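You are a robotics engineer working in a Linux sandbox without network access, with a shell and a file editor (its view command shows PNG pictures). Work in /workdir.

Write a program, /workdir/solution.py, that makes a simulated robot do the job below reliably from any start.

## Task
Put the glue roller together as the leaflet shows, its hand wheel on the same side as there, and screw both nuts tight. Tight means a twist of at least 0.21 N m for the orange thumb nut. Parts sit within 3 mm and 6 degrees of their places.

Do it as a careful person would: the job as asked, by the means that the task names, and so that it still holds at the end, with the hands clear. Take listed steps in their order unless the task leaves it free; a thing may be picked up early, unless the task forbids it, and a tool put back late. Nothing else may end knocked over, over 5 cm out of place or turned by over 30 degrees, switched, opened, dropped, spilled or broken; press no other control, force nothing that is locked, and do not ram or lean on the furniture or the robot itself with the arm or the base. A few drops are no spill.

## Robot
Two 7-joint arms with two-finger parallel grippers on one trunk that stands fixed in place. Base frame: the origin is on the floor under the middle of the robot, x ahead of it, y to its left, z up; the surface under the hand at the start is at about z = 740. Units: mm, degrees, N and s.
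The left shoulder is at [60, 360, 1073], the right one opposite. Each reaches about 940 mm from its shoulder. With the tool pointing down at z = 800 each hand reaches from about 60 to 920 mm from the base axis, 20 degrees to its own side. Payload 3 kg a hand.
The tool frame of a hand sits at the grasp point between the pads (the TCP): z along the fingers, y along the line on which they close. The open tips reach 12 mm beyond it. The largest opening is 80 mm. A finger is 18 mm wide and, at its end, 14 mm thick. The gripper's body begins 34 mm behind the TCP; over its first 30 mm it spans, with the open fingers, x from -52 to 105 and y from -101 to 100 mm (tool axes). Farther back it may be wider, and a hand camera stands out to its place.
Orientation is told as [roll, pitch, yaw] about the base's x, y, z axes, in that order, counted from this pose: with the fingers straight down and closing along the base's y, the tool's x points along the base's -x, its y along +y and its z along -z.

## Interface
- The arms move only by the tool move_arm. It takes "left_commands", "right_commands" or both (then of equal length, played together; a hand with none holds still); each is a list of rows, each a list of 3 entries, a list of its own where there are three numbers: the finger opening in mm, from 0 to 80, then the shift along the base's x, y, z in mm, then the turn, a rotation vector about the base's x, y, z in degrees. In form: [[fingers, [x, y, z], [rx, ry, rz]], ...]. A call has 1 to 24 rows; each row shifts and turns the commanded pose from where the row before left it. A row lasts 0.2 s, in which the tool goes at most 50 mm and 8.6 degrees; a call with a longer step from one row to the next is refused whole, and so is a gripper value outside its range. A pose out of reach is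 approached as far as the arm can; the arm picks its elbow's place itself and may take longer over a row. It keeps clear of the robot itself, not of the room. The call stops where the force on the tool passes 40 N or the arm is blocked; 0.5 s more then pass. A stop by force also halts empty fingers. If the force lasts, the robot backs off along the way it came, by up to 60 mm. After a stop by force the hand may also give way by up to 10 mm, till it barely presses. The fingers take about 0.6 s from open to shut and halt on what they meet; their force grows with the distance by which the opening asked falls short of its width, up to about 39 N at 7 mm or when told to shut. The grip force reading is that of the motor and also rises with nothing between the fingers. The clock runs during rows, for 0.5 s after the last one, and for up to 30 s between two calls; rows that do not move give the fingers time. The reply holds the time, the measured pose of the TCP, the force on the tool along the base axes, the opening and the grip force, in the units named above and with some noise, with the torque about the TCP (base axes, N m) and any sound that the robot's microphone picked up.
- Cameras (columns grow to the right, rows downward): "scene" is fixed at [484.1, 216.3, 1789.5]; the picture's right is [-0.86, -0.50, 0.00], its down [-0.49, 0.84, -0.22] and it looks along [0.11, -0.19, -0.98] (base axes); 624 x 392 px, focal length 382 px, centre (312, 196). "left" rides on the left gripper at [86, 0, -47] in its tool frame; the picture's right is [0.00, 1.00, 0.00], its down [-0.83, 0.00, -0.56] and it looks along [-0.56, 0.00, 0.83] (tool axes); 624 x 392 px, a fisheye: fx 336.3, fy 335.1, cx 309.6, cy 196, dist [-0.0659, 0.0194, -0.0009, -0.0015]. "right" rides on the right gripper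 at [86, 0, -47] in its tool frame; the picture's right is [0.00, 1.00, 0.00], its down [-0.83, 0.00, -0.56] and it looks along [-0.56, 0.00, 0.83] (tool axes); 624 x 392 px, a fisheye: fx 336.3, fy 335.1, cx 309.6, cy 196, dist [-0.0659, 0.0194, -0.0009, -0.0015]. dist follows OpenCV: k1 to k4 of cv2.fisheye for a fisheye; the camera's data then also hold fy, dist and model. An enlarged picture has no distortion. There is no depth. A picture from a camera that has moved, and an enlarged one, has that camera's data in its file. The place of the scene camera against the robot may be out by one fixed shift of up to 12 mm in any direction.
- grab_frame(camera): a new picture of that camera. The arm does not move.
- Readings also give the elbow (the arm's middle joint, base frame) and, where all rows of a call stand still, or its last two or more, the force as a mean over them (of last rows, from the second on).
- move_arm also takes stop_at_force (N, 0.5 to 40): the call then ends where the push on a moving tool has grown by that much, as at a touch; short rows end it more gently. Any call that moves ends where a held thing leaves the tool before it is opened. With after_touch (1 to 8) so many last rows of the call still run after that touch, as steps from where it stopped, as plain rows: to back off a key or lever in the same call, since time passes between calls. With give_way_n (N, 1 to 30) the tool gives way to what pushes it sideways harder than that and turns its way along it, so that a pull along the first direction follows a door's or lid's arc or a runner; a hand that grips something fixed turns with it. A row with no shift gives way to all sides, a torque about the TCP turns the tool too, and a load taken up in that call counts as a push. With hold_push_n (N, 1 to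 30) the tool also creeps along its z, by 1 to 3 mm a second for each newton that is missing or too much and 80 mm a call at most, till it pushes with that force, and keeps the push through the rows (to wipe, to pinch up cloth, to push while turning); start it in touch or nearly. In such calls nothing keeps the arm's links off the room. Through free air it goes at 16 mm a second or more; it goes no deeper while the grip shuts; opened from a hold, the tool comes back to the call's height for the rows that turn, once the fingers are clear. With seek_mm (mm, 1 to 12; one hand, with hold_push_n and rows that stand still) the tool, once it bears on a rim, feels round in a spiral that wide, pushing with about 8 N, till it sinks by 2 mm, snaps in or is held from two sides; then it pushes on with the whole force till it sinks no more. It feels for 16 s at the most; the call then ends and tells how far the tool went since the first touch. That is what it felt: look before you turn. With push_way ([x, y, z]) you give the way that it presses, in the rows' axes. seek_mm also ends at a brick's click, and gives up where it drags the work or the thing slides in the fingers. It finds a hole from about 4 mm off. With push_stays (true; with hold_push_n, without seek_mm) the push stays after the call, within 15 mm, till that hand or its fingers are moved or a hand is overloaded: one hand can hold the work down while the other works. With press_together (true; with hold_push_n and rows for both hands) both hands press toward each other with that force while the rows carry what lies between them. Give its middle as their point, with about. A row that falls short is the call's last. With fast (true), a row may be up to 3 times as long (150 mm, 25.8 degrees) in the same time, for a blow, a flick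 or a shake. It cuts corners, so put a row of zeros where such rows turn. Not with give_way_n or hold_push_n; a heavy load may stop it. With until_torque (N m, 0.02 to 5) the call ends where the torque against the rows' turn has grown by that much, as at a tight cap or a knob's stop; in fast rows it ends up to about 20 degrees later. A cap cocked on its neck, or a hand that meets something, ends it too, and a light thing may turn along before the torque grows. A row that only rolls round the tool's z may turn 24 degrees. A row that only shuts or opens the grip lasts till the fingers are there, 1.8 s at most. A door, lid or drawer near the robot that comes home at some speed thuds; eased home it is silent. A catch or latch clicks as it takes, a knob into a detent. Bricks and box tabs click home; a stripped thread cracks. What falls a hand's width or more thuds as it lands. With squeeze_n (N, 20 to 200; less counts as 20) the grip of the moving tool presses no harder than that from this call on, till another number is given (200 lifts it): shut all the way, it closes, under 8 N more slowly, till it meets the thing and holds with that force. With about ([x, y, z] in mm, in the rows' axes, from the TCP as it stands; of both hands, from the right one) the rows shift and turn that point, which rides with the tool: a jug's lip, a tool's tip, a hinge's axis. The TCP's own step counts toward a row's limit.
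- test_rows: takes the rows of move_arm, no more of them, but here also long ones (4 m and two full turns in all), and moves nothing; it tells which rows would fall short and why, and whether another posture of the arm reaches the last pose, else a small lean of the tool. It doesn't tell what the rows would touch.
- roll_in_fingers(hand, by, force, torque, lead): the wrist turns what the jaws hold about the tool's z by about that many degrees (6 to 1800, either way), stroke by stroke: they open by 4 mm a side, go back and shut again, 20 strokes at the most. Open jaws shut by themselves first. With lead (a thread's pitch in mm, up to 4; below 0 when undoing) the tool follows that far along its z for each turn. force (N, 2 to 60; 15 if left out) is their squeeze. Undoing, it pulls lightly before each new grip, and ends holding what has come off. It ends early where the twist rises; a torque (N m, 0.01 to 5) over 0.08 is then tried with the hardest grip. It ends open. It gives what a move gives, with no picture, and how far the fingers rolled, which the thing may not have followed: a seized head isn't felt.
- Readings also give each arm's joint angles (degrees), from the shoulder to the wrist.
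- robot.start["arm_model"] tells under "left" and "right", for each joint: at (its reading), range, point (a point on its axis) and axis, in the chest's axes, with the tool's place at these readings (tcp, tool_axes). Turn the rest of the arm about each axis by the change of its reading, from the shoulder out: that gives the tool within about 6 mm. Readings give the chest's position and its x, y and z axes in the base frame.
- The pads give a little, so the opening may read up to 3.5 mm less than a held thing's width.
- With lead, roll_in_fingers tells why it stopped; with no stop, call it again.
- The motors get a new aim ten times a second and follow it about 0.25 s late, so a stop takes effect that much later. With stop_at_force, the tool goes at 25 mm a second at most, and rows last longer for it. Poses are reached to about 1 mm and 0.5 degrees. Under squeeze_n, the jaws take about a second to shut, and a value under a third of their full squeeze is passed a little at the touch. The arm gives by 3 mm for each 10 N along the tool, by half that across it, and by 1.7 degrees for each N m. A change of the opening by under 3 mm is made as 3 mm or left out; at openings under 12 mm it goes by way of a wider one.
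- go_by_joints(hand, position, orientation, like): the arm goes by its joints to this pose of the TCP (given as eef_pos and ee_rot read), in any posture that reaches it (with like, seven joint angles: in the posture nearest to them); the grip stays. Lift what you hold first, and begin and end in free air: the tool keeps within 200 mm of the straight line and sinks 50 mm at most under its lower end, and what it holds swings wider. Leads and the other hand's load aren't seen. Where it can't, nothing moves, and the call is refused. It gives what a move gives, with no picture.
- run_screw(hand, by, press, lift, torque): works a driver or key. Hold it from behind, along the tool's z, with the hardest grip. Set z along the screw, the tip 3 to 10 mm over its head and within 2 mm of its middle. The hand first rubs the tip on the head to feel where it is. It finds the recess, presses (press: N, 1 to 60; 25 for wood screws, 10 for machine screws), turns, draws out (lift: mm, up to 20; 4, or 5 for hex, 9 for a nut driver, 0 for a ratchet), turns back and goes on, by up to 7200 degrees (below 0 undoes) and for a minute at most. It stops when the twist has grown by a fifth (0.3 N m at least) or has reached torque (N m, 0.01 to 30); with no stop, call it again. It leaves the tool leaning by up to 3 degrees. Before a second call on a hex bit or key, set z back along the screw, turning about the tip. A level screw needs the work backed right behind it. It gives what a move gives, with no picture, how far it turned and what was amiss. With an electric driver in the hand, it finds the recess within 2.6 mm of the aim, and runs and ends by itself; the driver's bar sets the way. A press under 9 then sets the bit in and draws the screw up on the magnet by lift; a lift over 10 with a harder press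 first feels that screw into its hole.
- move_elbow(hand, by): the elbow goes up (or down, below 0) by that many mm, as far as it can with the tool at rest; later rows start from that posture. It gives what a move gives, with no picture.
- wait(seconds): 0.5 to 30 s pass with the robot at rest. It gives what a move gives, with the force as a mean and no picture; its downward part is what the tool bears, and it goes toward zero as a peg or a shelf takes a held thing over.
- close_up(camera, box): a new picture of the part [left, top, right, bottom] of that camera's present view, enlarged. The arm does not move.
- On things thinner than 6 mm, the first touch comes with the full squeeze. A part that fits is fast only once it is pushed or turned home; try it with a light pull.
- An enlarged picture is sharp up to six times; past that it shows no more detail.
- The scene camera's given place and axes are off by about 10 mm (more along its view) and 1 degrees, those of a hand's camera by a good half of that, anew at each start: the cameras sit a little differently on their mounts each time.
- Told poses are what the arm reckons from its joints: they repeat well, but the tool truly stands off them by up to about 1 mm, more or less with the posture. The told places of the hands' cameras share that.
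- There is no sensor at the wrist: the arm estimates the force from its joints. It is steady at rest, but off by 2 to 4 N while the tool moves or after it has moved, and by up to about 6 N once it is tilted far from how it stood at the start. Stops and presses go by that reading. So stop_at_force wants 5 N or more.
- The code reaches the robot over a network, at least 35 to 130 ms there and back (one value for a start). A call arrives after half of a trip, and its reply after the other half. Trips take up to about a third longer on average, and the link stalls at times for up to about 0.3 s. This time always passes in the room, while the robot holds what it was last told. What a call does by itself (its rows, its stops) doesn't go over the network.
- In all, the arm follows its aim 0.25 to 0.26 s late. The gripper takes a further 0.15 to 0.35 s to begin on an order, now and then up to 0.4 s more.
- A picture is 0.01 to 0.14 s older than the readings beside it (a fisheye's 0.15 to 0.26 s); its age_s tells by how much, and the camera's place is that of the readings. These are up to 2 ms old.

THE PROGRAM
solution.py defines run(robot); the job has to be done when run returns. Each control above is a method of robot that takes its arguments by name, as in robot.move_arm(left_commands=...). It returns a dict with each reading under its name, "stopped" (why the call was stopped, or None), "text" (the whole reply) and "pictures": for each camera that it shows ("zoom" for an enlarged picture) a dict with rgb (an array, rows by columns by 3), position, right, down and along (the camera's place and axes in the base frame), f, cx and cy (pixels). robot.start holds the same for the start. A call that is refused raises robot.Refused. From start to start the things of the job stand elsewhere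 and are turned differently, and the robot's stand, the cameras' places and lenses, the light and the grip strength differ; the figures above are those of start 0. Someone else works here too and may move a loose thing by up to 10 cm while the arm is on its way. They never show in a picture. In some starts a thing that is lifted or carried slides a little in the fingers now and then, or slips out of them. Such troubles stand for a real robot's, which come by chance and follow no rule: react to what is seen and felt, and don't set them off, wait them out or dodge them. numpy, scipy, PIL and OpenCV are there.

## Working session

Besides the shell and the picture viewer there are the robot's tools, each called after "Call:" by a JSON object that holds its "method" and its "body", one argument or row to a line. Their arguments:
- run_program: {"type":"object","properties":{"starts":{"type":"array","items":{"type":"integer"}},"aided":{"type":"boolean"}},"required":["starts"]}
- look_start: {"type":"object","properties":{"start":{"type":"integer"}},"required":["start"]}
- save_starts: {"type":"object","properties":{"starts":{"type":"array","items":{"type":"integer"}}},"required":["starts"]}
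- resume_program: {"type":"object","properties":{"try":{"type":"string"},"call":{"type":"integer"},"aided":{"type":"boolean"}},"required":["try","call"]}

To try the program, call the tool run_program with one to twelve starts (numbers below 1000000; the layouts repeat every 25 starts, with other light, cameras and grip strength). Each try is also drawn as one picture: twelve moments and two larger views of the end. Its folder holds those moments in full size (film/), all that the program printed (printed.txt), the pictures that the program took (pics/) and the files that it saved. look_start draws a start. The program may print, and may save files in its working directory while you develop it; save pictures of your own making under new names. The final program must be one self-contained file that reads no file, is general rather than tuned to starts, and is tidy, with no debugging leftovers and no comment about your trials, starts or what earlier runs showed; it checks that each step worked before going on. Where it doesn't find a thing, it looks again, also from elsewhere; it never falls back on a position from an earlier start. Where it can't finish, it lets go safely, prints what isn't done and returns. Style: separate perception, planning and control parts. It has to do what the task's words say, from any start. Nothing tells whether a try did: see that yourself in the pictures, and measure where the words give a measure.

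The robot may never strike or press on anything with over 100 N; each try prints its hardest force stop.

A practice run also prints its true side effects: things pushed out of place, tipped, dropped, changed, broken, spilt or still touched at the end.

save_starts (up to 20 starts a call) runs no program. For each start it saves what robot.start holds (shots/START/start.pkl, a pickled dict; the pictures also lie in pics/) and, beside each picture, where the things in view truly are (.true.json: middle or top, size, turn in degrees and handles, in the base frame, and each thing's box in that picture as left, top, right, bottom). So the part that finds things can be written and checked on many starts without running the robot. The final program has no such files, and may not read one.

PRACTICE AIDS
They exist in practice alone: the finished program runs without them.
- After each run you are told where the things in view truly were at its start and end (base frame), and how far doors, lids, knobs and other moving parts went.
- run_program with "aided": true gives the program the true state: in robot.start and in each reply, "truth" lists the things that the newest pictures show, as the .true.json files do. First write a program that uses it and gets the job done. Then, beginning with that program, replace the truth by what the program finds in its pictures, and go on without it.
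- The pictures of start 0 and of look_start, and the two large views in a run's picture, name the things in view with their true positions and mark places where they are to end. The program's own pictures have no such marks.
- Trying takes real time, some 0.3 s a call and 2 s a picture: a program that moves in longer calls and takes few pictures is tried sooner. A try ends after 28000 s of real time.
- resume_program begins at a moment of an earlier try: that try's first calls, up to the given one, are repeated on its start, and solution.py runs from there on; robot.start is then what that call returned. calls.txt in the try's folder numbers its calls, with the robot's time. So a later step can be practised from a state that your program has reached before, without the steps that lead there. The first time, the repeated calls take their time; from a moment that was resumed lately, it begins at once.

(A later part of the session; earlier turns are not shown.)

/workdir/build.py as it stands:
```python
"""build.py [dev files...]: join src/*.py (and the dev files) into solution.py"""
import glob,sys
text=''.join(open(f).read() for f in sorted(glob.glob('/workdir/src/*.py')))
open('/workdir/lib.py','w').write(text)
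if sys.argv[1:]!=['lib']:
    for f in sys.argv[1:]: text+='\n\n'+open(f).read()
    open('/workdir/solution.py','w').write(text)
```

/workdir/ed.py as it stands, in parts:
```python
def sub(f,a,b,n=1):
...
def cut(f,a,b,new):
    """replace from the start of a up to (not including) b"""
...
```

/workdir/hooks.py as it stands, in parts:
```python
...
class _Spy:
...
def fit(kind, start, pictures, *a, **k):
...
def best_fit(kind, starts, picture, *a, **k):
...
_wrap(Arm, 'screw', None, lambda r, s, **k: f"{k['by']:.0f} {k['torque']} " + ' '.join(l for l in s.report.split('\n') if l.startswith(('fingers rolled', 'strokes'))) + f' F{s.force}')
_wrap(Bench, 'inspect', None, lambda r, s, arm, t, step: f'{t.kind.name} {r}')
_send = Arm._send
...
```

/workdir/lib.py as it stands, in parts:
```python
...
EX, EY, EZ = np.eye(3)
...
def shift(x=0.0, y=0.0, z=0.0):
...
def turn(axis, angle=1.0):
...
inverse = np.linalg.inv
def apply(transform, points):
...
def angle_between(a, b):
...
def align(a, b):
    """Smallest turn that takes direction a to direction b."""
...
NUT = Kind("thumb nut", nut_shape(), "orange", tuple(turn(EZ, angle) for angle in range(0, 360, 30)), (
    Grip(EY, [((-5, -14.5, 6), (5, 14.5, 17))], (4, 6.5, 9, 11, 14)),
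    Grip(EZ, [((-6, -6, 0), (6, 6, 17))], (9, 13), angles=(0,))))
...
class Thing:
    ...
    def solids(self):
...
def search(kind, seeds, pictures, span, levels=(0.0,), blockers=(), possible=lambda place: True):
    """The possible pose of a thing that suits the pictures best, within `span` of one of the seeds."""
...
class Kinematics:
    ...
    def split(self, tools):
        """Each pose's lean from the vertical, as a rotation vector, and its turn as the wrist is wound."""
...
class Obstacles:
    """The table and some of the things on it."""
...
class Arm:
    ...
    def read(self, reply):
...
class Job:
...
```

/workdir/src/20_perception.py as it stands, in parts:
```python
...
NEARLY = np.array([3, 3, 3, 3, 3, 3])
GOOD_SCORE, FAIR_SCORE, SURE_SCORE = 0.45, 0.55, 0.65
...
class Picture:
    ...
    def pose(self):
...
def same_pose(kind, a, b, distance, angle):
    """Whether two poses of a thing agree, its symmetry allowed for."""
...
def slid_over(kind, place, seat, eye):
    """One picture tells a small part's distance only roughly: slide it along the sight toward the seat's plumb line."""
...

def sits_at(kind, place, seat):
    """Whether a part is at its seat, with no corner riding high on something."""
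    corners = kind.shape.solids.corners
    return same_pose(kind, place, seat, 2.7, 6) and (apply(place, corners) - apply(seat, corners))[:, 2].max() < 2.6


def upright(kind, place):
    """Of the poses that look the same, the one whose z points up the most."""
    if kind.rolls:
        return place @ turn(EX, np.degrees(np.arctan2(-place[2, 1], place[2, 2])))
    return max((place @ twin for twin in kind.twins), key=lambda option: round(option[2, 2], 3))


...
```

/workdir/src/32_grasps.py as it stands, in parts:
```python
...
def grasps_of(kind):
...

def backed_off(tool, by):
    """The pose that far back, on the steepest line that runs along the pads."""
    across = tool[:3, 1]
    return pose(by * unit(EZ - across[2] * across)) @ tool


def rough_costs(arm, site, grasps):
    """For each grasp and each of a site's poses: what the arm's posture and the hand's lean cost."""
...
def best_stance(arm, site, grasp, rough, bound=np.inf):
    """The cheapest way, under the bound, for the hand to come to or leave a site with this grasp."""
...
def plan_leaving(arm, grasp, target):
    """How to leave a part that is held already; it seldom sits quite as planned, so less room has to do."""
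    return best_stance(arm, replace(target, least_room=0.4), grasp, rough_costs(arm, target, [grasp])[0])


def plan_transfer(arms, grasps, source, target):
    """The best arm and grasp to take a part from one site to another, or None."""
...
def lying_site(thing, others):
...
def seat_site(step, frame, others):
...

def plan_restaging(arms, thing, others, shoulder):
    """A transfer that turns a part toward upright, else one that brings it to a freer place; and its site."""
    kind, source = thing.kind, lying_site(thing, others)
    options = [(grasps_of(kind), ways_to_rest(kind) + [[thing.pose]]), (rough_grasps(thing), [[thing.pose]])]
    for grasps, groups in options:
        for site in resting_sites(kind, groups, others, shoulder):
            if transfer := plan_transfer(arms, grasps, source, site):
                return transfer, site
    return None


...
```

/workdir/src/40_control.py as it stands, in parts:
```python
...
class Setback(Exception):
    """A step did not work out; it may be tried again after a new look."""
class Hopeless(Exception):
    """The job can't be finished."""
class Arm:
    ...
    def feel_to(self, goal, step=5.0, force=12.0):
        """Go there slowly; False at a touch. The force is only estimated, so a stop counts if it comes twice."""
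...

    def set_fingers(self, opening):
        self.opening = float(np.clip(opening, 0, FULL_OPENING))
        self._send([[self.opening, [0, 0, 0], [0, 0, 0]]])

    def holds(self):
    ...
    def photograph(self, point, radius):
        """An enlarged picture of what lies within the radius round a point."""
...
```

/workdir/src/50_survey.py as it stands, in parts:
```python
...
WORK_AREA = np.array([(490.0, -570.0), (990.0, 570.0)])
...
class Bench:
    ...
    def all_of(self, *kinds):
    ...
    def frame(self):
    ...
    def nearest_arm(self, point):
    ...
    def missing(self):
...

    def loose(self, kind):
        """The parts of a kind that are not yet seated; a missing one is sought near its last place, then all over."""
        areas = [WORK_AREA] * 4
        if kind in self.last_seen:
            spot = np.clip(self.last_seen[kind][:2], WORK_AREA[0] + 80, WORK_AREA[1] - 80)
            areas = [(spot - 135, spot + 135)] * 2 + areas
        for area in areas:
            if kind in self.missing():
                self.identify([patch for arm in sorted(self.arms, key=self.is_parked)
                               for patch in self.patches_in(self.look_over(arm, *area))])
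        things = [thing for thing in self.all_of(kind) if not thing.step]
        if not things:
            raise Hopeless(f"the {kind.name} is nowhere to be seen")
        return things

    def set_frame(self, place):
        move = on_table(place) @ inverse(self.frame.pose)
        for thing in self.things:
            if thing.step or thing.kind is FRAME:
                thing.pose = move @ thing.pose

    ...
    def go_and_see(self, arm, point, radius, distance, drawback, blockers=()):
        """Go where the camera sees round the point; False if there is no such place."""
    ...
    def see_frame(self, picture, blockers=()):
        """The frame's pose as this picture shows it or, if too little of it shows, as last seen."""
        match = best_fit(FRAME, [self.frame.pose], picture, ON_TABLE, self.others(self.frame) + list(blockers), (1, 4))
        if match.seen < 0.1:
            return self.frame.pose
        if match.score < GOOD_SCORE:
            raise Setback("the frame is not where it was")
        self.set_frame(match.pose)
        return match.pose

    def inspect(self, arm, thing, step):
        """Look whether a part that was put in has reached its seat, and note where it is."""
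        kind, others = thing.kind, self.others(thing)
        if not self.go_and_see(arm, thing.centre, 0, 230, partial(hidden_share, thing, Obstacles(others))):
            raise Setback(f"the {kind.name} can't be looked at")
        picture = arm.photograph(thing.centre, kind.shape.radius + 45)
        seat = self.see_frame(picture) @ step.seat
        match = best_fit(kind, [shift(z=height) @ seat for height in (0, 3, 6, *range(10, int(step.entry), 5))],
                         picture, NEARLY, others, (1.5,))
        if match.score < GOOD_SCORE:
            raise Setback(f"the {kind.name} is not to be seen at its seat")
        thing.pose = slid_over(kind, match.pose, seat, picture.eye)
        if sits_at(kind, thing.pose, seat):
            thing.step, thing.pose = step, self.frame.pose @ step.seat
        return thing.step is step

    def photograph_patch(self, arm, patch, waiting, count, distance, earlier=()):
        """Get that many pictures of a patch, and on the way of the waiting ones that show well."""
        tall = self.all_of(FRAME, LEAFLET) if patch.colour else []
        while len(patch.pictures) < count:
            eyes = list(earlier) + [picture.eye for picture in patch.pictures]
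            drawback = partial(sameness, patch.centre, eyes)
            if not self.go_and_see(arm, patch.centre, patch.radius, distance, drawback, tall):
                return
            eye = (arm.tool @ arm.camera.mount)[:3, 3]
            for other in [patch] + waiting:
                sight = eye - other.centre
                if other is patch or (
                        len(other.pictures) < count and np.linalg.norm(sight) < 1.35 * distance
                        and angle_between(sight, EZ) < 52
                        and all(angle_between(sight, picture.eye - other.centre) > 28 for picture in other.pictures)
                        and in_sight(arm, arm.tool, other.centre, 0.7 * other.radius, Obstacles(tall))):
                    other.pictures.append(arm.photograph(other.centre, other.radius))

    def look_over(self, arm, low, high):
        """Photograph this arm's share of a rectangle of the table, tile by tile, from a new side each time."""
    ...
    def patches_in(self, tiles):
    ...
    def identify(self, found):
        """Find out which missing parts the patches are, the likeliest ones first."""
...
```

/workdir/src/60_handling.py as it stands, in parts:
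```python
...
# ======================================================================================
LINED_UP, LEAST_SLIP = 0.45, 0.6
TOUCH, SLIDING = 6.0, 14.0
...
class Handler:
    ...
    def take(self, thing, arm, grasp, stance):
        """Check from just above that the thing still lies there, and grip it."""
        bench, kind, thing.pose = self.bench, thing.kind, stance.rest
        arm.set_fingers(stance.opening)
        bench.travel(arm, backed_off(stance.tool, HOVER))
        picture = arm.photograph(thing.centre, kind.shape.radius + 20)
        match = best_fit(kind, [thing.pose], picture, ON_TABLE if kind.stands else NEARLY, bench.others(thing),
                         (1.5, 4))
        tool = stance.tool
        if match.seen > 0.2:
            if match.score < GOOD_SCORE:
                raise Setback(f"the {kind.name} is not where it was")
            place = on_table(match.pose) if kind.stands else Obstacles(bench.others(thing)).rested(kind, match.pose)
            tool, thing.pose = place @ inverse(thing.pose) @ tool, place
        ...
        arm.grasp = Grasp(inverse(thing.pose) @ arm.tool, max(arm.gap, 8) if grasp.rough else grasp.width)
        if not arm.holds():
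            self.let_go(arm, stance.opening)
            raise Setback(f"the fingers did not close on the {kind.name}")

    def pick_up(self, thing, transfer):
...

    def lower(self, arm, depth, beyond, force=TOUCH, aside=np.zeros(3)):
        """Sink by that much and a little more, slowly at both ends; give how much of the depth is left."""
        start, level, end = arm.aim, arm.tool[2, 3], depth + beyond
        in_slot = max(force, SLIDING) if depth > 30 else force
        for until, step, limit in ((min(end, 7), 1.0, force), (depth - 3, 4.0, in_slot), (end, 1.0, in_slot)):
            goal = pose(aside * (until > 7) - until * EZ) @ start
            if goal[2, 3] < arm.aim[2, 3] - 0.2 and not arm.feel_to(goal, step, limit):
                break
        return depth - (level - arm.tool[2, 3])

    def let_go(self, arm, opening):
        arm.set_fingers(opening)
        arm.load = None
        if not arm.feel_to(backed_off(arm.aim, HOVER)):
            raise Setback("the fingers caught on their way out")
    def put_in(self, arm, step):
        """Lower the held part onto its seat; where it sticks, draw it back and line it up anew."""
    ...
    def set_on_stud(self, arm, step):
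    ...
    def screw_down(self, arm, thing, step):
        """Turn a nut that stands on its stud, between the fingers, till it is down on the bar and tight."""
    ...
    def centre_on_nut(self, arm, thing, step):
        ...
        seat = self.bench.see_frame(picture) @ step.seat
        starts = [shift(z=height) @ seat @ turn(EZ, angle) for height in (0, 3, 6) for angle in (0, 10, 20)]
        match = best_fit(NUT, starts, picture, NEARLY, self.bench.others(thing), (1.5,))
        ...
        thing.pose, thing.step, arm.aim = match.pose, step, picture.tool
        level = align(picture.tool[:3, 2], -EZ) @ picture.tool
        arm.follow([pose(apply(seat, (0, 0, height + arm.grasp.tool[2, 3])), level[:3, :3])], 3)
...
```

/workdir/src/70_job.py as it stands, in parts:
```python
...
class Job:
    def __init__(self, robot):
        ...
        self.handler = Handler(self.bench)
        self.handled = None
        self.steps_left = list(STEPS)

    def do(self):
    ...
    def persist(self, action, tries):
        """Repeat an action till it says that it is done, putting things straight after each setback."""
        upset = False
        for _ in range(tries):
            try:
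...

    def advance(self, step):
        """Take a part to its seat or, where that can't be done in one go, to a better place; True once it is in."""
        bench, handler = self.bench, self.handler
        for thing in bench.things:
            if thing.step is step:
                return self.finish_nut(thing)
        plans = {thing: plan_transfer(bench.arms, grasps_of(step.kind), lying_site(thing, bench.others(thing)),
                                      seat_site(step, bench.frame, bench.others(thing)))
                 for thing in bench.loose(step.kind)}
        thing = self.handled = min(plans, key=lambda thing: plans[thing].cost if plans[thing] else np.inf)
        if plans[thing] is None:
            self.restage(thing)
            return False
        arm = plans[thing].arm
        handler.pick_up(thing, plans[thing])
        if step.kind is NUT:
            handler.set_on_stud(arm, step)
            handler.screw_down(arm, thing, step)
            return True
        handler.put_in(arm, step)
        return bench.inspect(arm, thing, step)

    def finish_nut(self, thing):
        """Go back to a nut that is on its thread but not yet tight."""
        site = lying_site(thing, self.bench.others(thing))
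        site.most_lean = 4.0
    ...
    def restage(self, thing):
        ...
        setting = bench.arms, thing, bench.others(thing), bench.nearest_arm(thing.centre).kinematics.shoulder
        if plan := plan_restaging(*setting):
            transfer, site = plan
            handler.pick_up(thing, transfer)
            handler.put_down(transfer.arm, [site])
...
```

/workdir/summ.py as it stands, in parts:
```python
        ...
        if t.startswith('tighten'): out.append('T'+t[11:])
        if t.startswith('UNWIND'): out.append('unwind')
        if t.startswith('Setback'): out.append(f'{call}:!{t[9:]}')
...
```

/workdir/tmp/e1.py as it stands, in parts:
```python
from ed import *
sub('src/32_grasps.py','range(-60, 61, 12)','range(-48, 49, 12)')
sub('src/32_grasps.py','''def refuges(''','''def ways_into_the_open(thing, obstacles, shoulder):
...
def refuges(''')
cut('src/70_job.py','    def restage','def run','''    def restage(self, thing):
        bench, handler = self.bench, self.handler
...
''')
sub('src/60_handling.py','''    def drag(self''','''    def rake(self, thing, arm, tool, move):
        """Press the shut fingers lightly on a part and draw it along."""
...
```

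```bash
cd /workdir && cat > tmp/st.py <<'E'
import re,glob,numpy as np
R=[]
for f in sorted(glob.glob('runs/02[7-9]*/log.txt')+glob.glob('runs/033*/log.txt')):
    for l in open(f):
        m=re.search(r'best frame p\[(\d+)\] ([\d.]+) seen ([\d.]+) tint ([\d.]+).*moved \[(.*?)\] \[(.*?)\]',l)
        if m: R.append((f.split('/')[1],int(m[1]),float(m[2]),float(m[3]),float(m[4]),np.abs(np.array(m[5].split(),float)).max(),np.abs(np.array(m[6].split(),float)).max()))
print(len(R))
a=np.array([r[2:] for r in R])
for lo,hi in ((0,.1),(.1,.15),(.15,.2),(.2,.3),(.3,.5),(.5,1.1)):
    s=a[(a[:,1]>=lo)&(a[:,1]<hi)]
    if len(s): print(lo,hi,len(s),'score',np.percentile(s[:,0],[0,2,10,50]).round(2),'moved',np.percentile(s[:,3],[50,90,99,100]).round(1),np.percentile(s[:,4],[50,99,100]).round(1))
for r in R:
    if r[2]<.49 or r[5]>2: print(r)
E
python3 tmp/st.py; grep -B4 "frame is not where" runs/027_start0/log.txt runs/029_start15/log.txt | cut -c1-200
```

```text
1264
0 0.1 63 score [0.36 0.52 0.59 0.79] moved [ 1.6  4.5 11.4 12.9] [0.3 5.8 6.2]
0.1 0.15 27 score [0.43 0.45 0.52 0.59] moved [0.6 1.  1.5 1.6] [0.1 1.1 1.1]
0.15 0.2 37 score [0.52 0.53 0.54 0.68] moved [0.4 1.2 1.8 2. ] [0.1 1.  1.2]
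0.2 0.3 281 score [0.49 0.52 0.59 0.7 ] moved [0.4 0.9 3.4 4.6] [0.1 0.9 1.7]
0.3 0.5 559 score [0.49 0.56 0.64 0.71] moved [0.4 1.  1.5 3.6] [0.1 0.5 1. ]
0.5 1.1 297 score [0.5  0.61 0.66 0.73] moved [0.5 1.1 1.7 2.7] [0.1 0.5 0.7]
('027_start0', 198, 0.79, 0.26, 0.88, np.float64(2.2), np.float64(0.5))
('027_start0', 199, 0.73, 0.05, 0.0, np.float64(4.0), np.float64(1.1))
('027_start0', 203, 0.78, 0.25, 1.0, np.float64(2.7), np.float64(0.6))
('027_start0', 204, 0.57, 0.06, 0.0, np.float64(7.0), np.float64(5.4))
('027_start0', 205, 0.36, 0.03, 0.5, np.float64(2.9), np.float64(2.9))
('028_start10', 64, 0.7, 1.0, 0.97, np.float64(2.7), np.float64(0.2))
('028_start10', 93, 0.73, 0.25, 0.5, np.float64(2.4), np.float64(0.2))
('028_start7', 175, 0.75, 0.28, 1.0, np.float64(2.2), np.float64(1.7))
('028_start7', 176, 0.61, 0.05, 0.0, np.float64(4.4), np.float64(0.8))
('028_start7', 180, 0.54, 0.02, 0.0, np.float64(2.2), np.float64(0.6))
('028_start7', 192, 0.63, 0.05, 0.0, np.float64(3.9), np.float64(0.7))
('028_start7', 193, 0.73, 0.02, 0.0, np.float64(2.4), np.float64(0.7))
('028_start7', 195, 0.77, 0.28, 1.0, np.float64(3.5), np.float64(0.9))
('028_start7', 196, 0.64, 0.05, 0.0, np.float64(4.4), np.float64(0.4))
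('028_start7', 197, 0.6, 0.02, 0.0, np.float64(9.7), np.float64(5.6))
('028_start7', 198, 0.73, 0.02, 0.0, np.float64(5.1), np.float64(4.7))
('028_start7', 199, 0.94, 0.02, 0.0, np.float64(2.6), np.float64(0.5))
('028_start7', 201, 0.74, 0.29, 1.0, np.float64(3.4), np.float64(0.5))
('028_start7', 203, 0.94, 0.02, 0.0, np.float64(3.5), np.float64(0.8))
('028_start7', 206, 0.73, 0.29, 0.89, np.float64(3.4), np.float64(0.5))
('028_start7', 207, 0.6, 0.05, 0.0, np.float64(5.3), np.float64(0.6))
('028_start7', 208, 0.69, 0.02, 0.0, np.float64(3.2), np.float64(1.6))
('028_start7', 219, 0.59, 0.05, 0.0, np.float64(4.4), np.float64(0.5))
('028_start7', 220, 0.77, 0.01, 0.0, np.float64(2.5), np.float64(0.1))
('028_start7', 222, 0.7, 0.31, 0.89, np.float64(3.6), np.float64(0.4))
('028_start7', 223, 0.64, 0.05, 0.0, np.float64(4.5), np.float64(0.2))
('028_start7', 226, 0.76, 0.28, 0.89, np.float64(3.0), np.float64(0.6))
('028_start7', 227, 0.6, 0.05, 0.0, np.float64(4.2), np.float64(0.5))
('028_start7', 231, 0.74, 0.29, 0.88, np.float64(4.6), np.float64(0.4))
('028_start7', 232, 0.61, 0.05, 0.0, np.float64(4.3), np.float64(0.5))
('028_start7', 233, 0.73, 0.02, 0.0, np.float64(2.2), np.float64(0.0))
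('028_start9', 170, 0.77, 0.05, 0.0, np.float64(4.2), np.float64(0.6))
('028_start9', 173, 0.69, 0.26, 0.71, np.float64(3.5), np.float64(0.6))
('029_start13', 188, 0.88, 0.23, 1.0, np.float64(2.3), np.float64(0.8))
('029_start13', 189, 0.72, 0.05, 0.0, np.float64(10.5), np.float64(5.2))
('029_start17', 167, 0.75, 0.05, 0.0, np.float64(12.9), np.float64(6.2))
('033_start22', 134, 0.46, 0.12, 0.38, np.float64(0.3), np.float64(0.0))
('033_start23', 151, 0.43, 0.12, 0.25, np.float64(0.3), np.float64(0.0))
runs/027_start0/log.txt-[953 1716s r1401]   best frame p[204] 0.57 seen 0.06 tint 0.00 [654.2  72.6 740.1] [ -0.   -0.  115.5] n1 moved [7.  0.5 0.1] [-0.  -0.  -5.4]
runs/027_start0/log.txt-[953 1716s r1401] misfit -> [-1.5  1.3 -0.2] [-0.1 -0.3 -5.1]
runs/027_start0/log.txt-[957 1720s r1405]   best feed table p[205] 0.74 seen 0.42 tint 0.90 [706.5  97.8 816.2] [ -0.7  -0.5 116.1] n1 moved [0.2 0.1 0. ] [-0.4 -0.3 -0. ]
runs/027_start0/log.txt-[957 1720s r1405]   best frame p[205] 0.36 seen 0.03 tint 0.50 [655.7  70.2 740. ] [ -0.   -0.  118.4] n1 moved [-2.9 -0.3 -0. ] [-0.  -0.   2.9]
runs/027_start0/log.txt:Setback: the frame is not where it was.
--
runs/029_start15/log.txt-[15 24s r19]   search frame p[3] 0.76 seen 0.88 tint 0.93 [724.2  25.8 741.3] [ -0.5  -0.3 149.4] 
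runs/029_start15/log.txt-[19 28s r22]   search frame p[4] 0.77 seen 0.99 tint 0.93 [720.9  21.  737.5] [ -0.3  -0.4 149.5] 
runs/029_start15/log.txt-[23 33s r25]   search frame p[5] 0.83 seen 0.58 tint 0.95 [720.7  20.2 737.5] [ -0.3  -0.4 149.4] 
runs/029_start15/log.txt-[27 37s r29]   search frame p[6] 0.76 seen 0.87 tint 0.93 [724.2  25.5 741.4] [ -0.5  -0.4 149.3] 
runs/029_start15/log.txt:Setback: the frame is not where it was.
```

```bash
cd /workdir && python3 - <<'E'
import glob,re
for f in sorted(glob.glob('runs/02[0-9]*/log.txt')+glob.glob('runs/033*/log.txt')):
    L=open(f).read().split('\n')
    for i,l in enumerate(L):
        if 'STOPPED' in l and 'left the tool' in l:
            call=int(l[1:].split()[0]);t=l.split()[1]
            take=[x for x in L[:i] if ' take ' in x and '->' not in x][-1];tk=[x for x in L[:i] if ' take ->' in x][-1]
            kind=take.split('take ')[1].split(' [')[0]
            nxt=[x for x in L[i:] if ' take '+kind in x][:1]
            try: mv=[x for x in open(f.replace('log.txt','moves.txt')) if x.startswith(f'{call} ')][0];at=mv.split('| at')[1].split('lag')[0];rows=mv.split()[2]
            except Exception as e: at=rows='?'
            print(f.split('/')[1],kind,'gripped',tk.split()[1],'dropped',t,l.split('stopped in ')[1][:7],'of',rows,'at',at,'from',take.split(kind)[1][:24],'->',nxt[0].split(kind)[1][:60] if nxt else None)
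E
```

```text
027_start0 glue trough gripped 429s dropped 438s row 17  of 17 at  [657.3  69.7 920.3]  from  [588.1 364.1 762.9] lef ->  [685.3  48.2 806.6] right w58 tcp[46.3  0.   5.4] lean 24 o
027_start0 bridge bar gripped 1250s dropped 1253s row 4 ( of 4 at  [ 876.  -256.3  796.8]  from  [ 879.8 -253.8  744. ]  ->  [ 864.9 -262.   744. ] right w18 tcp[  0.   -4.2 -12. ] lea
027_start0 thumb nut gripped 1461s dropped 1468s row 10  of 21 at  [ 694.7 -151.3  912.7]  from  [ 733.1 -265.5  756.5]  ->  [ 705.3 -178.1  756.5] right w29 tcp[ 0.   0.  18.3] lean 0
027_start2 nylon bearing gripped 600s dropped 603s row 4 ( of 4 at  [ 780.2 -139.6  825. ]  from  [ 778.7 -134.1  769.5]  ->  [ 793.6 -153.7  769.5] right w19 tcp[  0.   -6.  -14.8] lea
027_start4 glue trough gripped 272s dropped 278s row 7 ( of 19 at  [577.8 271.6 926. ]  from  [566.  318.3 761.7] lef ->  [579.8 300.8 762.9] left w58 tcp[-1.9  0.  26.1] lean 10 op
027_start4 bronze bearing gripped 413s dropped 419s row 1 ( of 24 at  [ 673.  -155.4  812.8]  from  [ 679.2 -158.6  757. ]  ->  [ 712.5 -209.4  757. ] right w19 tcp[ 0.  -6.   7.3] lean 0
027_start4 bridge bar gripped 964s dropped 967s row 4 ( of 4 at  [ 682.3 -349.5  804.8]  from  [ 682.  -349.8  752. ]  ->  [ 682.3 -349.2  752. ] right w18 tcp[ 0.   0.  12.5] lean 0
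027_start6 bridge bar gripped 1231s dropped 1239s row 19  of 21 at  [705.4 -32.4 910.7]  from  [ 686.2 -265.   752. ]  -> None
028_start8 steel roller gripped 618s dropped 623s row 4 ( of 17 at  [835.4 286.  916.8]  from  [844.9 280.8 769.2] lef ->  [848.6 211.9 769. ] left w44 tcp[-15.7   0.    3.6] lean 16
028_start8 nylon bearing gripped 833s dropped 836s row 4 ( of 4 at  [ 698.2 -284.9  823.4]  from  [ 695.8 -278.5  769.5]  ->  [ 696.2 -281.   769.5] right w19 tcp[ 0.   6.  14.8] lean 0
028_start8 feed table gripped 1507s dropped 1509s row 4 ( of 4 at  [ 584.6 -222.7  808.2]  from  [ 569.1 -201.   759.2]  ->  [ 571.8 -201.4  759.6] left w12 tcp[-27.    0.   23.8] lean
```

```bash
cd /workdir && cat quick.py ed.py; cat src/30_planning.py | sed -n 60,224p
```

```text
def _quick(self, arm, thing, step):
    for _ in range(3):
        arm.screw(by=450, lead=THREAD_PITCH, torque=SNUG); arm.load = None
        if self.centre_on_nut(arm, thing, step) < 5.9: break
    self.let_go(arm, arm.opening)
Handler.screw_down = _quick
def sub(f,a,b,n=1):
    f='/workdir/'+f
    s=open(f).read(); assert s.count(a)>=1,(f,a[:60]); assert n==0 or s.count(a)==1,('many',f,a[:60]); open(f,'w').write(s.replace(a,b))
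def cut(f,a,b,new):
    """replace from the start of a up to (not including) b"""
    f='/workdir/'+f
    s=open(f).read(); assert s.count(a)==1,(f,a[:60],s.count(a)); i=s.index(a); j=s.index(b,i+len(a)) if b else len(s); open(f,'w').write(s[:i]+new+s[j:])
    def split(self, tools):
        """Each pose's lean from the vertical, as a rotation vector, and its turn as the wrist is wound."""
        tools, postures = np.asarray(tools), self.postures(tools)
        axes = np.cross(-EZ, tools[:, :3, 2])
        leans = unit(axes) * np.arctan2(np.linalg.norm(axes, axis=1), -tools[:, 2, 2])[:, None]
        across = Rotation.from_rotvec(-leans).apply(tools[:, :3, 0])
        wound = postures.bearing - postures.twist
        return np.degrees(leans), wound + wrap(np.degrees(np.arctan2(across[:, 1], across[:, 0])) - wound) - 180

    def sweep(self, start, goal):
        """Poses on the straight way, turning the way round that the wrist's range allows."""
        leans, spins = self.split([start, goal])
        count = int(max(np.linalg.norm(goal[:3, 3] - start[:3, 3]) / 25,
                        np.hypot(spins[1] - spins[0], np.linalg.norm(leans[1] - leans[0])) / 7.5)) + 1
        shares = np.arange(1, count + 1) / count
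        return [pose(start[:3, 3] + share * (goal[:3, 3] - start[:3, 3]))
                @ turn(leans[0] + share * (leans[1] - leans[0]))
                @ turn(EZ, spins[0] + share * (spins[1] - spins[0])) @ DOWN for share in shares]


class Obstacles:
    """The table and some of the things on it."""
    BALL_RADIUS = 58.0

    def __init__(self, things):
        self.things = list(things)
        self.clouds = [apply(thing.pose, thing.solids.cloud) for thing in self.things]
        self.boxes = np.array([(cloud.min(0), cloud.max(0)) for cloud in self.clouds]).reshape(-1, 2, 3)

    def _near(self, points, enough):
        gaps = np.maximum(self.boxes[:, 0] - points.max(0), points.min(0) - self.boxes[:, 1]).max(1)
        return [(self.things[k], self.clouds[k]) for k in np.flatnonzero(gaps < enough + 5)]

    def room(self, solids, place, enough):
        """Free distance round these solids, counted up to `enough`."""
        points, back = apply(place, solids.cloud), inverse(place)
        least = min(enough, points[:, 2].min() - TABLE_TOP)
        for thing, cloud in self._near(points, enough):
            reach = least + thing.kind.berth
            if least > -3:
                least = min(solids.clearance(apply(back, cloud), reach),
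                            thing.solids.clearance(apply(inverse(thing.pose), points), reach)) - thing.kind.berth
        return least

    @cached_property
    def firm(self):
        """Only the things whose places are known exactly."""
        return Obstacles(thing for thing in self.things if not thing.kind.berth)

    def admit(self, kind, place):
        """Whether a thing could be at that pose without being sunk into something."""
        return self.firm.room(kind.shape.solids, place, 1) > -3 and self.room(kind.shape.solids, place, 1) > -7

    def bear(self, kind, place):
        """Whether a thing at that pose would rest on something."""
        return self.admit(kind, place) and self.firm.room(kind.shape.solids, place, 5) < 3

    def rested(self, kind, place):
        """A fitted pose put right: level if it nearly is, and just touching what it lies on."""
        axis = np.abs(place[2, :3]).argmax()
        up = place[:3, axis] * np.sign(place[2, axis])
        if angle_between(up, EZ) < 2.5 and not kind.rolls:
            centre = apply(place, kind.shape.centre)
            place = pose(centre) @ align(up, EZ) @ pose(-centre) @ place
        gap = self.firm.room(kind.shape.solids, place, 5)
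        return shift(z=-np.clip(gap, -2, 2) * (gap < 3)) @ place

    def way_room(self, kinematics, tools, bodies, enough):
        """Least room along these tool poses for the bodies (solids, pose in the tool); -inf if out of reach."""
        postures = kinematics.postures(tools)
        if not np.isfinite(postures.cost).all() or np.abs(np.diff(postures.twist)).max(initial=0) > 60:
            return -np.inf
        balls, reach = postures.balls.reshape(-1, 3), enough + self.BALL_RADIUS
        least = min([reach, balls[:, 2].min() - TABLE_TOP - BOARD_THICKNESS] + [
            thing.solids.clearance(apply(inverse(thing.pose), balls), reach)
            for thing, _ in self._near(balls, reach)]) - self.BALL_RADIUS
        for tool, (solids, place) in itertools.product(tools, bodies):
            if least > 0:
                least = self.room(solids, tool @ place, least)
        return least

    def hide(self, points, eye):
        """Which of the points some thing hides from the eye."""
        hidden = np.zeros(len(points), bool)
        for thing, _ in self._near(np.vstack([points, eye]), 0):
            back = inverse(thing.pose)
            hidden |= thing.solids.hides(apply(back, points), apply(back, eye))
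        return hidden


def lowest(tool, bodies):
    return min(apply(tool @ place, solids.corners)[:, 2].min() for solids, place in bodies)


def raised(tool, bodies):
    """The pose straight above this one from which the bodies pass over everything but the leaflet."""
    return shift(z=max(0.0, CEILING - lowest(tool, bodies))) @ tool


def plan_route(arm, obstacles, goal):
    """Poses that lead up, across and to the place above the goal from which the tool sinks to it."""
    bodies, kinematics = arm.bodies(), arm.kinematics
    first, last = raised(arm.aim, bodies), raised(goal, bodies)
    wanted = min([TRAVEL_ROOM] + [obstacles.way_room(kinematics, [end], bodies, TRAVEL_ROOM) - 1
                                  for end in (first, last)])

    def drawn_back(tool, by, levelled):
        place = tool[:3, 3] + by * unit((kinematics.shoulder - tool[:3, 3]) * (1, 1, 0)) + by / 4 * EZ
        return pose(place, (align(tool[:3, 2], -EZ) @ tool if levelled else tool)[:3, :3])

    for detour in itertools.product((0, 40, 90, 160, 240), (False, True)):
        corners = [first, *(drawn_back(end, *detour) for end in (first, last) if any(detour)), last]
        way = [raised(tool, bodies) for a, b in zip(corners, corners[1:]) for tool in kinematics.sweep(a, b)]
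        if obstacles.way_room(kinematics, way, bodies, TRAVEL_ROOM) >= max(wanted, 2):
            return [first] + way
    return None


def in_sight(arm, tool, point, radius, obstacles):
    """Whether the hand's camera, with the tool at this pose, sees round the point."""
    view = tool @ arm.camera.mount @ arm.camera.correction
    points = point + radius * np.array([(0, 0, 0), EX, -EX, EY, -EY])
    pixels = arm.camera.pixels(apply(inverse(view), points))
    back = inverse(tool)
    eye = apply(back, view[:3, 3])
    local = apply(back, points)
    return bool(((pixels > 8) & (pixels < PICTURE_SIZE - 8)).all()
                and not arm.hand.hides(local, eye + HOUSING * unit(local[0] - eye)).any()
                and not obstacles.hide(points, view[:3, 3]).any())


def hidden_share(thing, obstacles, eye):
    shape = thing.kind.shape
    index = shape.outline(apply(inverse(thing.pose), eye) - shape.centre)
    return obstacles.hide(apply(thing.pose, shape.points[index]), eye).mean()


def sameness(point, earlier, eye):
    """How much a look at the point from this eye would repeat the earlier ones."""
    return sum(np.exp(-(angle_between(point - eye, point - other) / 35) ** 2) for other in earlier)


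def plan_view(arm, obstacles, blockers, point, radius, distance, drawback):
    """A pose from which the camera sees the point; drawback tells what speaks against a place of the eye."""
    mount = arm.camera.mount @ arm.camera.correction
    outward = unit((point - arm.kinematics.shoulder) * (1, 1, 0))
    tools, costs = [], []
    for lean, yaw, aim in itertools.product((0, 14, 28, -14), range(0, 360, 20), (4, 16)):
        tool = turn(np.cross(outward, EZ), lean) @ turn(EZ, yaw) @ DOWN
        sight = (tool @ mount @ turn(EX, aim))[:3, 2]
        cost = 6 * drawback(point - distance * sight) + ((angle_between(sight, -EZ) - 30) / 16) ** 2 + abs(lean) / 40
        for stretch in (1.0, 1.25):
            tools.append(pose(point - stretch * distance * sight - (tool @ mount)[:3, 3]) @ tool)
            costs.append(cost + 3 * (stretch - 1))
    tools = np.array(tools)
    spins = arm.kinematics.split(np.concatenate([tools, arm.aim[None]]))[1]
    costs = (np.array(costs) + arm.kinematics.postures(tools).cost + np.abs(spins[:-1] - spins[-1]) / 250
             + np.linalg.norm(tools[:, :3, 3] - arm.aim[:3, 3], axis=1) / 500)
    for k in np.argsort(costs)[:np.isfinite(costs).sum()]:
        tool = tools[k]
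        if (lowest(tool, arm.bodies()) > CEILING - 1 and in_sight(arm, tool, point, radius, blockers)
                and obstacles.way_room(arm.kinematics, [tool], arm.bodies(), 25) >= 20
                and plan_route(arm, obstacles, tool)):
            return tool
    return None
```

```bash
cd /workdir && cat > tmp/ex_seek.py <<'E'
def run(robot):
    job = Job(_Spy(robot)); bench = job.bench; arm = bench.arms[0]
    arm.opening = 0.0
    out = open('seek.txt', 'w')
    print(arm.tool[:3, 3], arm.force, file=out)
    arm._send([[0.0, [0, 0, 0], [0, 0, 0]]] * 3, hold_push_n=8.0, seek_mm=3.0, push_way=[0, 0, -1])
    print(arm.tool[:3, 3], arm.force, arm.report, file=out)
    out.close()
E
python3 build.py hooks.py tmp/ex_seek.py; awk '$1>=213 && $1<=217' runs/033_start19/moves.txt | cut -c1-250
```

```text
215 l 8 [ 0.  0. -7.] [ 0.  0. -0.] open 0 {'stop_at_force': 7.0} | at [678.4  -2.6 778.2] lag [ 0.5 -0.   2.9] [-0.7 -0.3  0.1] F [-1.1  0.1  2.8] M [-0.3 -0.1  0.3] 0.33 gap 57.5 q [ 30  49   0  92  14  31 -50] 
216 l 2 [ 0.  0. -2.] [ 0. -0. -0.] open 0 {'stop_at_force': 7.0} | at [678.5  -2.5 777.4] lag [0.6 0.1 4.1] [-0.9 -0.4  0. ] F [-2.4  1.7  5.4] M [-0.4 -0.1  0.3] 0.31 gap 57.5 q [ 30  49   0  92  14  30 -50] 
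217 l 4 [0.1 0.4 9. ] [-0.1 -0.1  0.1] open 0 {'stop_at_force': 20.0} | at [677.4  -2.1 781.5] lag [-0.6  0.1 -0.8] [-0. -0.  0.] F [-0.2 -1.  -1.4] M [0.  0.  0.2] 0.24 gap 57.5 q [ 30  49   0  92  13  31 -49] 
```

Call:
{"method": "resume_program", "body": {
  "try": "033_start19",
  "call": 216
}}

```text
start 19: the program ran to its end; ended at 378 s after 1 calls; force stops 0; side effects: gr trough is still touched; picture: runs/034_start19/film.png
truly, at the start (base frame, mm): glue roller frame middle [740.0, -28.0, 804.0], turned -109.0 degrees; glue trough middle [568.0, 363.0, 763.0], turned 68.0 degrees; steel glue roller middle [864.0, 344.0, 766.0], turned -127.0 degrees; rubber pressure roller middle [700.0, 295.0, 772.0], turned -89.0 degrees; bronze bottom bearing middle [740.0, -193.0, 757.0], turned -94.0 degrees; tall nylon bearing middle [846.0, -199.0, 766.0], turned 73.0 degrees; blue cap bearing middle [848.0, -297.0, 754.0], turned -120.0 degrees; bridge bar middle [734.0, -254.0, 752.0], turned 83.0 degrees; bronze bottom bearing middle [706.0, -397.0, 757.0], turned 143.0 degrees; tall nylon bearing middle [767.0, -305.0, 769.0], turned 153.0 degrees; blue cap bearing middle [849.0, -356.0, 754.0], turned -40.0 degrees; bridge bar middle [616.0, -373.0, 752.0], turned -102.0 degrees; feed table middle [640.0, -248.0, 760.0], turned -100.0 degrees; orange thumb nut middle [713.0, -340.0, 756.0], turned -20.0 degrees; orange thumb nut middle [544.0, -302.0, 748.0], turned -79.0 degrees; bearing board middle [708.0, -290.0, 744.0], turned -90.0 degrees
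truly, at the end (base frame, mm): glue roller frame middle [662.0, -10.0, 804.0], turned -68.0 degrees; glue trough middle [680.0, -4.0, 765.0], turned 112.0 degrees; steel glue roller middle [862.0, 345.0, 766.0], turned -127.0 degrees; rubber pressure roller middle [700.0, 295.0, 772.0], turned -89.0 degrees; bronze bottom bearing middle [740.0, -193.0, 757.0], turned -94.0 degrees; tall nylon bearing middle [846.0, -199.0, 766.0], turned 73.0 degrees; blue cap bearing middle [848.0, -297.0, 754.0], turned -120.0 degrees; bridge bar middle [734.0, -254.0, 752.0], turned 83.0 degrees; bronze bottom bearing middle [706.0, -397.0, 757.0], turned 143.0 degrees; tall nylon bearing middle [767.0, -305.0, 769.0], turned 153.0 degrees; blue cap bearing middle [849.0, -356.0, 754.0], turned -40.0 degrees; bridge bar middle [616.0, -373.0, 752.0], turned -102.0 degrees; feed table middle [640.0, -248.0, 760.0], turned -100.0 degrees; orange thumb nut middle [713.0, -340.0, 756.0], turned -20.0 degrees; orange thumb nut middle [544.0, -302.0, 748.0], turned -79.0 degrees; roller board middle [699.0, 284.0, 761.0], turned -89.0 degrees
```

```bash
cd /workdir && cat runs/034_start19/seek.txt | cut -c1-700
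```

```text
[678.5  -2.7 777.8] [-2.4  1.7  5.4]
[679.   -2.  775.6] [-1.   0.   0.6] time: 378.1
left_eef_pos: [679.0, -2.0, 775.6]
left_ee_rot: [0.0, -8.0, -68.4]
left_contact_force: [-1.0, 0.0, 0.6]
left_mean force: [-0.4, 0.34, 7.17]
left_moment: [-0.08, -0.15, 0.12]
left_finger_gap: 57.5
left_grip_force: 26.7
left_joint angles: [31.4, 50.4, -1.8, 89.2, 11.2, 34.7, -46.9]
left_elbow: [313.9, 208.1, 1211.0]
right_eef_pos: [449.4, -520.0, 1050.3]
right_ee_rot: [-0.3, -0.1, 0.0]
right_contact_force: [-0.4, -0.6, -1.2]
right_mean force: [-1.06, 0.11, -1.11]
right_moment: [-0.05, 0.02, -0.08]
right_finger_gap: 30.0
right_grip_force: 0.1
right_joint angles: [-7.3, -21.4, -14.3, 143.7, -6.5, 57.0, -17.1]
right_elbow: [16.9, -375.0, 1396.0]
left joints allow a turn about the tool's z of: [190.0, -190.0]
the left tool went since the first touch: [0.5, 0.6, -2.0]
chest position: [0.1, -0.1, 1073.1]
chest axes: [[1.0, 0.0, 0.0], [0.0, 1.0, 0.0001], [0.0, -0.0001, 1.0]]
stopped in row 3 (left hand): it sank and bears again, or is held from two sides; the commanded pose is now the measured one
```

```bash
cd /workdir && cp -r src tmp/src_033 && cat > tmp/e.py <<'E'
from ed import *
# A: no alarm when little of the frame shows
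cut('src/50_survey.py','        if match.seen < 0.1:\n','    def inspect(','''        if match.seen > 0.1 and match.score > GOOD_SCORE:
            self.set_frame(match.pose)
            return match.pose
        if match.seen > 0.3:
            raise Setback("the frame is not where it was")
        return self.frame.pose

''')
# B: the seat is looked at
cut('src/50_survey.py','    def loose(self, kind):','    def set_frame(','''    def parts_for(self, step):
        """The part that is at a step's seat, or else the loose ones of its kind."""
        if step.kind in self.missing():
            self.seek(step)
        things = self.all_of(step.kind)
        things = [thing for thing in things if thing.step is step] or [thing for thing in things if not thing.step]
        if not things:
            raise Hopeless(f"the {step.kind.name} is nowhere to be seen")
        return things

    def seek(self, step):
        """Look for a missing part: at its seat if it got that far, round its last place, then all over."""
        kind, seat, areas = step.kind, self.frame.pose @ step.seat, [WORK_AREA] * 4
        if kind in self.last_seen:
            spot = np.clip(self.last_seen[kind][:2], WORK_AREA[0] + 80, WORK_AREA[1] - 80)
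            areas = [(spot - 135, spot + 135)] * 2 + areas
            if np.linalg.norm(spot - apply(seat, kind.shape.centre)[:2]) < 25:
                thing = Thing(kind, seat)
                if self.inspect(self.nearest_arm(spot), thing, step) > FAIR_SCORE:
                    self.things.append(thing)
        for area in areas:
            if kind in self.missing():
                self.identify([patch for arm in sorted(self.arms, key=self.is_parked)
                               for patch in self.patches_in(self.look_over(arm, *area))])

''')
cut('src/50_survey.py','    def inspect(','    def photograph_patch(','''    def inspect(self, arm, thing, step):
        """Look for a part at its seat or on the way in, and note where it is; give the score of the fit."""
        kind, others = thing.kind, self.others(thing)
        if not self.go_and_see(arm, thing.centre, 0, 230, partial(hidden_share, thing, Obstacles(others))):
            raise Setback(f"the {kind.name} can't be looked at")
        picture = arm.photograph(thing.centre, kind.shape.radius + 45)
        seat = self.see_frame(picture) @ step.seat
        match = fit_at_seat(step, seat, picture, others)
        if match.score > GOOD_SCORE:
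            thing.pose = slid_over(kind, match.pose, seat, picture.eye)
            if sits_at(kind, thing.pose, seat):
                thing.step, thing.pose = step, thing.pose if kind is NUT else self.frame.pose @ step.seat
        return match.score

''')
cut('src/20_perception.py','def sits_at(','def upright(','''def fit_at_seat(step, seat, picture, blockers):
    """The best fit of a part at its seat or on the way down to it."""
    heights, spins = (0, 3, 6, *range(10, int(step.entry), 5)), (0, 10, 20) if step.kind is NUT else (0,)
    starts = [shift(z=height) @ seat @ turn(EZ, spin) for height in heights for spin in spins]
    return best_fit(step.kind, starts, picture, NEARLY, blockers, (1.5,))


def sits_at(kind, place, seat):
    """Whether a part is at its seat, with no corner riding high on something; for a nut, anywhere on its stud."""
    if kind is NUT:
        x, y, height = apply(inverse(seat), place[:3, 3])
        return np.hypot(x, y) < 2.5 and height < 9 and angle_between(place[:3, 2], EZ) < 8
    corners = kind.shape.solids.corners
    return same_pose(kind, place, seat, 2.7, 6) and (apply(place, corners) - apply(seat, corners))[:, 2].max() < 2.6


''')
cut('src/60_handling.py','        starts = [shift(z=height) @ seat @ turn(EZ, angle)','        level = align(','''        match = fit_at_seat(step, seat, picture, self.bench.others(thing))
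        if match.score < GOOD_SCORE or not sits_at(NUT, match.pose, seat):
            thing.step = None
            raise Setback("the thumb nut is not on its stud")
        thing.pose, thing.step, arm.aim = match.pose, step, picture.tool
        height = match.pose[2, 3] - seat[2, 3]
''')
# C
sub('src/32_grasps.py','''    """How to leave a part that is held already; it seldom sits quite as planned, so less room has to do."""
    return best_stance(arm, replace(target, least_room=0.4), grasp, rough_costs(arm, target, [grasp])[0])''','''    """How to leave a part that is held already; it seldom sits quite as planned, so the limits are wider."""
    site = replace(target, least_room=0.4, most_lean=1.15 * target.most_lean)
    return best_stance(arm, site, grasp, rough_costs(arm, site, [grasp])[0])''')
# D
sub('src/32_grasps.py','''def backed_off(tool, by):''','''def wary_of(tried, kind, grasps):
    """The grasps, made dearer the more of the tried ones came from the same side."""
    tools = np.array(kind.twins) @ np.reshape([grasp.tool for grasp in tried], (-1, 1, 4, 4))

    def repeats(grasp):
        along, across = (tools[..., :3, axis] @ grasp.tool[:3, axis] for axis in (2, 1))
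        return ((along > 0.97) & (np.abs(across) > 0.97)).any(1).sum()

    return [replace(grasp, cost=grasp.cost + repeats(grasp) ** 2) for grasp in grasps]


def backed_off(tool, by):''')
sub('src/32_grasps.py','def plan_restaging(arms, thing, others, shoulder):','def plan_restaging(arms, thing, others, shoulder, tried):')
sub('src/32_grasps.py','plan_transfer(arms, grasps, source, site):\n                return','plan_transfer(arms, wary_of(tried, kind, grasps), source, site):\n                return')
# E
cut('src/60_handling.py','    def lower(self','    def let_go(','''    def lower(self, arm, depth, beyond, force=TOUCH, aside=np.zeros(3)):
        """Sink by that much and a little more, slowly at both ends; give how much of the depth is left."""
        start, level, end = arm.aim, arm.tool[2, 3] - depth, depth + beyond
        in_slot = max(force, SLIDING) if depth > 30 else force
        for until, step, limit in ((min(end, 7), 1.0, force), (depth - 3, 4.0, in_slot), (end, 1.0, in_slot)):
            goal = pose(aside * (until > 7) - until * EZ) @ start
            if goal[2, 3] < arm.aim[2, 3] - 0.2 and not arm.feel_to(goal, step, limit):
                break
        else:
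            if not beyond and arm.tool[2, 3] > level + 1:
                arm.feel_to(shift(z=level - arm.tool[2, 3]) @ arm.aim, 1.0, force)
        return arm.tool[2, 3] - level

''')
sub('src/60_handling.py','''            if not arm.holds():
                raise Setback(f"the {thing.kind.name} has left the fingers")
            if left < 1.7:''','''            if SEATED < left < 6:
                left -= arm.feel_for_seat()
            if not arm.holds():
                raise Setback(f"the {thing.kind.name} has left the fingers")
            if left < SEATED:''')
sub('src/60_handling.py','LINED_UP, LEAST_SLIP = 0.45, 0.6','LINED_UP, LEAST_SLIP, SEATED = 0.45, 0.6, 1.7')
sub('src/40_control.py','''    def set_fingers(self''','''    def feel_for_seat(self):
        """With the held part on a rim: circle, pressing lightly, till it slips in; give how far it sank."""
        level = self.tool[2, 3]
        self._send([[self.opening, [0, 0, 0], [0, 0, 0]]] * 3, hold_push_n=8.0, seek_mm=3.0, push_way=[0, 0, -1])
        self.aim = self.tool
        return level - self.tool[2, 3]

    def set_fingers(self''')
cut('src/70_job.py','    def advance(self, step):','    def finish_nut(','''    def advance(self, step):
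        """Take a part to its seat or, where that can't be done in one go, to a better place; True once it is in."""
        bench, handler, things = self.bench, self.handler, self.bench.parts_for(step)
        if things[0].step:
            return step.kind is not NUT or self.finish_nut(things[0])
        grasps = wary_of(self.tried, step.kind, grasps_of(step.kind))
        plans = {thing: plan_transfer(bench.arms, grasps, lying_site(thing, bench.others(thing)),
                                      seat_site(step, bench.frame, bench.others(thing))) for thing in things}
        thing = self.handled = min(plans, key=lambda thing: plans[thing].cost if plans[thing] else np.inf)
        if plans[thing] is None:
            self.restage(thing)
            return False
        arm = plans[thing].arm
        self.tried.append(plans[thing].grasp)
        handler.pick_up(thing, plans[thing])
        if step.kind is NUT:
            handler.set_on_stud(arm, step)
            handler.screw_down(arm, thing, step)
            return True
        handler.put_in(arm, step)
        if bench.inspect(arm, thing, step) <= GOOD_SCORE:
            raise Setback(f"the {step.kind.name} is not to be seen at its seat")
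        return thing.step is step

''')
sub('src/70_job.py','''        if plan := plan_restaging(*setting):
            transfer, site = plan
''','''        if plan := plan_restaging(*setting, self.tried):
            transfer, site = plan
            self.tried.append(transfer.grasp)
''')
sub('src/70_job.py','''        self.handled = None
        self.steps_left''','''        self.handled, self.tried = None, []
        self.steps_left''')
sub('src/70_job.py','''        upset = False
        for _ in range(tries):''','''        self.tried, upset = [], False
        for _ in range(tries):''')
sub('hooks.py',"f'{t.kind.name} {r}')","f'{t.kind.name} {t.step is step} {r:.2f}')\n_wrap(Arm, 'feel_for_seat', None, lambda r, s: f'{r:.1f} {s.stopped[:90]}')")
sub('summ.py',"        if t.startswith('UNWIND')","        if t.startswith('feel_for_seat'): out.append(f'{call}:seek {t[17:21]}')\n        if t.startswith('SAB'): out.append(f'{call}:{t}')\n        if t.startswith('rake'): out.append('rake')\n        if t.startswith('UNWIND')")
E
./py tmp/e.py && grep -n "loose(\|plan_restaging\|inspect(" *.py src/*.py | grep -v "^lib\|^solution" | cut -c1-150; sed -n 1,30p hooks.py | grep -n truth; python3 - <<'E'
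import json;print(json.dumps(json.load(open(sorted(__import__('glob').glob('/workdir/shots/0/pics/*scene*.true.json'))[0])))[:900])
E
```

```text
drops.py:31:        p=plan_restaging(b.arms,t,b.others(t),b.nearest_arm(t.centre).kinematics.shoulder)
ex_nut.py:11:                                      seat_site(step, bench.frame, bench.others(thing))) for thing in bench.loose(NUT)}
src/32_grasps.py:271:def plan_restaging(arms, thing, others, shoulder, tried):
src/50_survey.py:72:                if self.inspect(self.nearest_arm(spot), thing, step) > FAIR_SCORE:
src/50_survey.py:187:    def inspect(self, arm, thing, step):
src/70_job.py:92:        if bench.inspect(arm, thing, step) <= GOOD_SCORE:
src/70_job.py:111:        if plan := plan_restaging(*setting, self.tried):
4:_LOG = dict(pictures=[], events=[], truth={})
16:        for t in r.get('truth', []) or []:
17:            _LOG['truth'][(t['name'], tuple(t['centre']))] = (_STATE['calls'], t)
{"time_s": 0.0, "things": [{"name": "glue roller frame", "centre": [750.0, 80.0, 804.0], "size": [200.0, 140.0, 128.0], "yaw": 106.0, "tilt": 0, "foot_top_z": [740.0, 868.0], "box": [223, 150, 290, 217]}, {"name": "glue trough", "centre": [589.0, 364.0, 763.0], "size": [108.0, 58.0, 30.0], "yaw": 46.0, "tilt": 0, "foot_top_z": [748.0, 778.0], "box": [226, 293, 272, 325]}, {"name": "steel glue roller", "centre": [798.0, 347.0, 778.0], "size": [198.0, 50.0, 50.0], "yaw": -90.0, "tilt": 0, "foot_top_z": [753.0, 803.0], "box": [162, 224, 214, 295]}, {"name": "rubber pressure roller", "centre": [710.0, 360.0, 772.0], "size": [172.0, 36.0, 36.0], "yaw": -90.0, "tilt": 0, "foot_top_z": [754.0, 790.0], "box": [191, 253, 230, 313]}, {"name": "bronze bottom bearing", "centre": [795.0, -346.0, 749.0], "size": [19.0, 36.0, 18.0], "yaw": 30.0, "tilt":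 0, "foot_top_z": [740.0, 758.0], "box": [316, 58,
```

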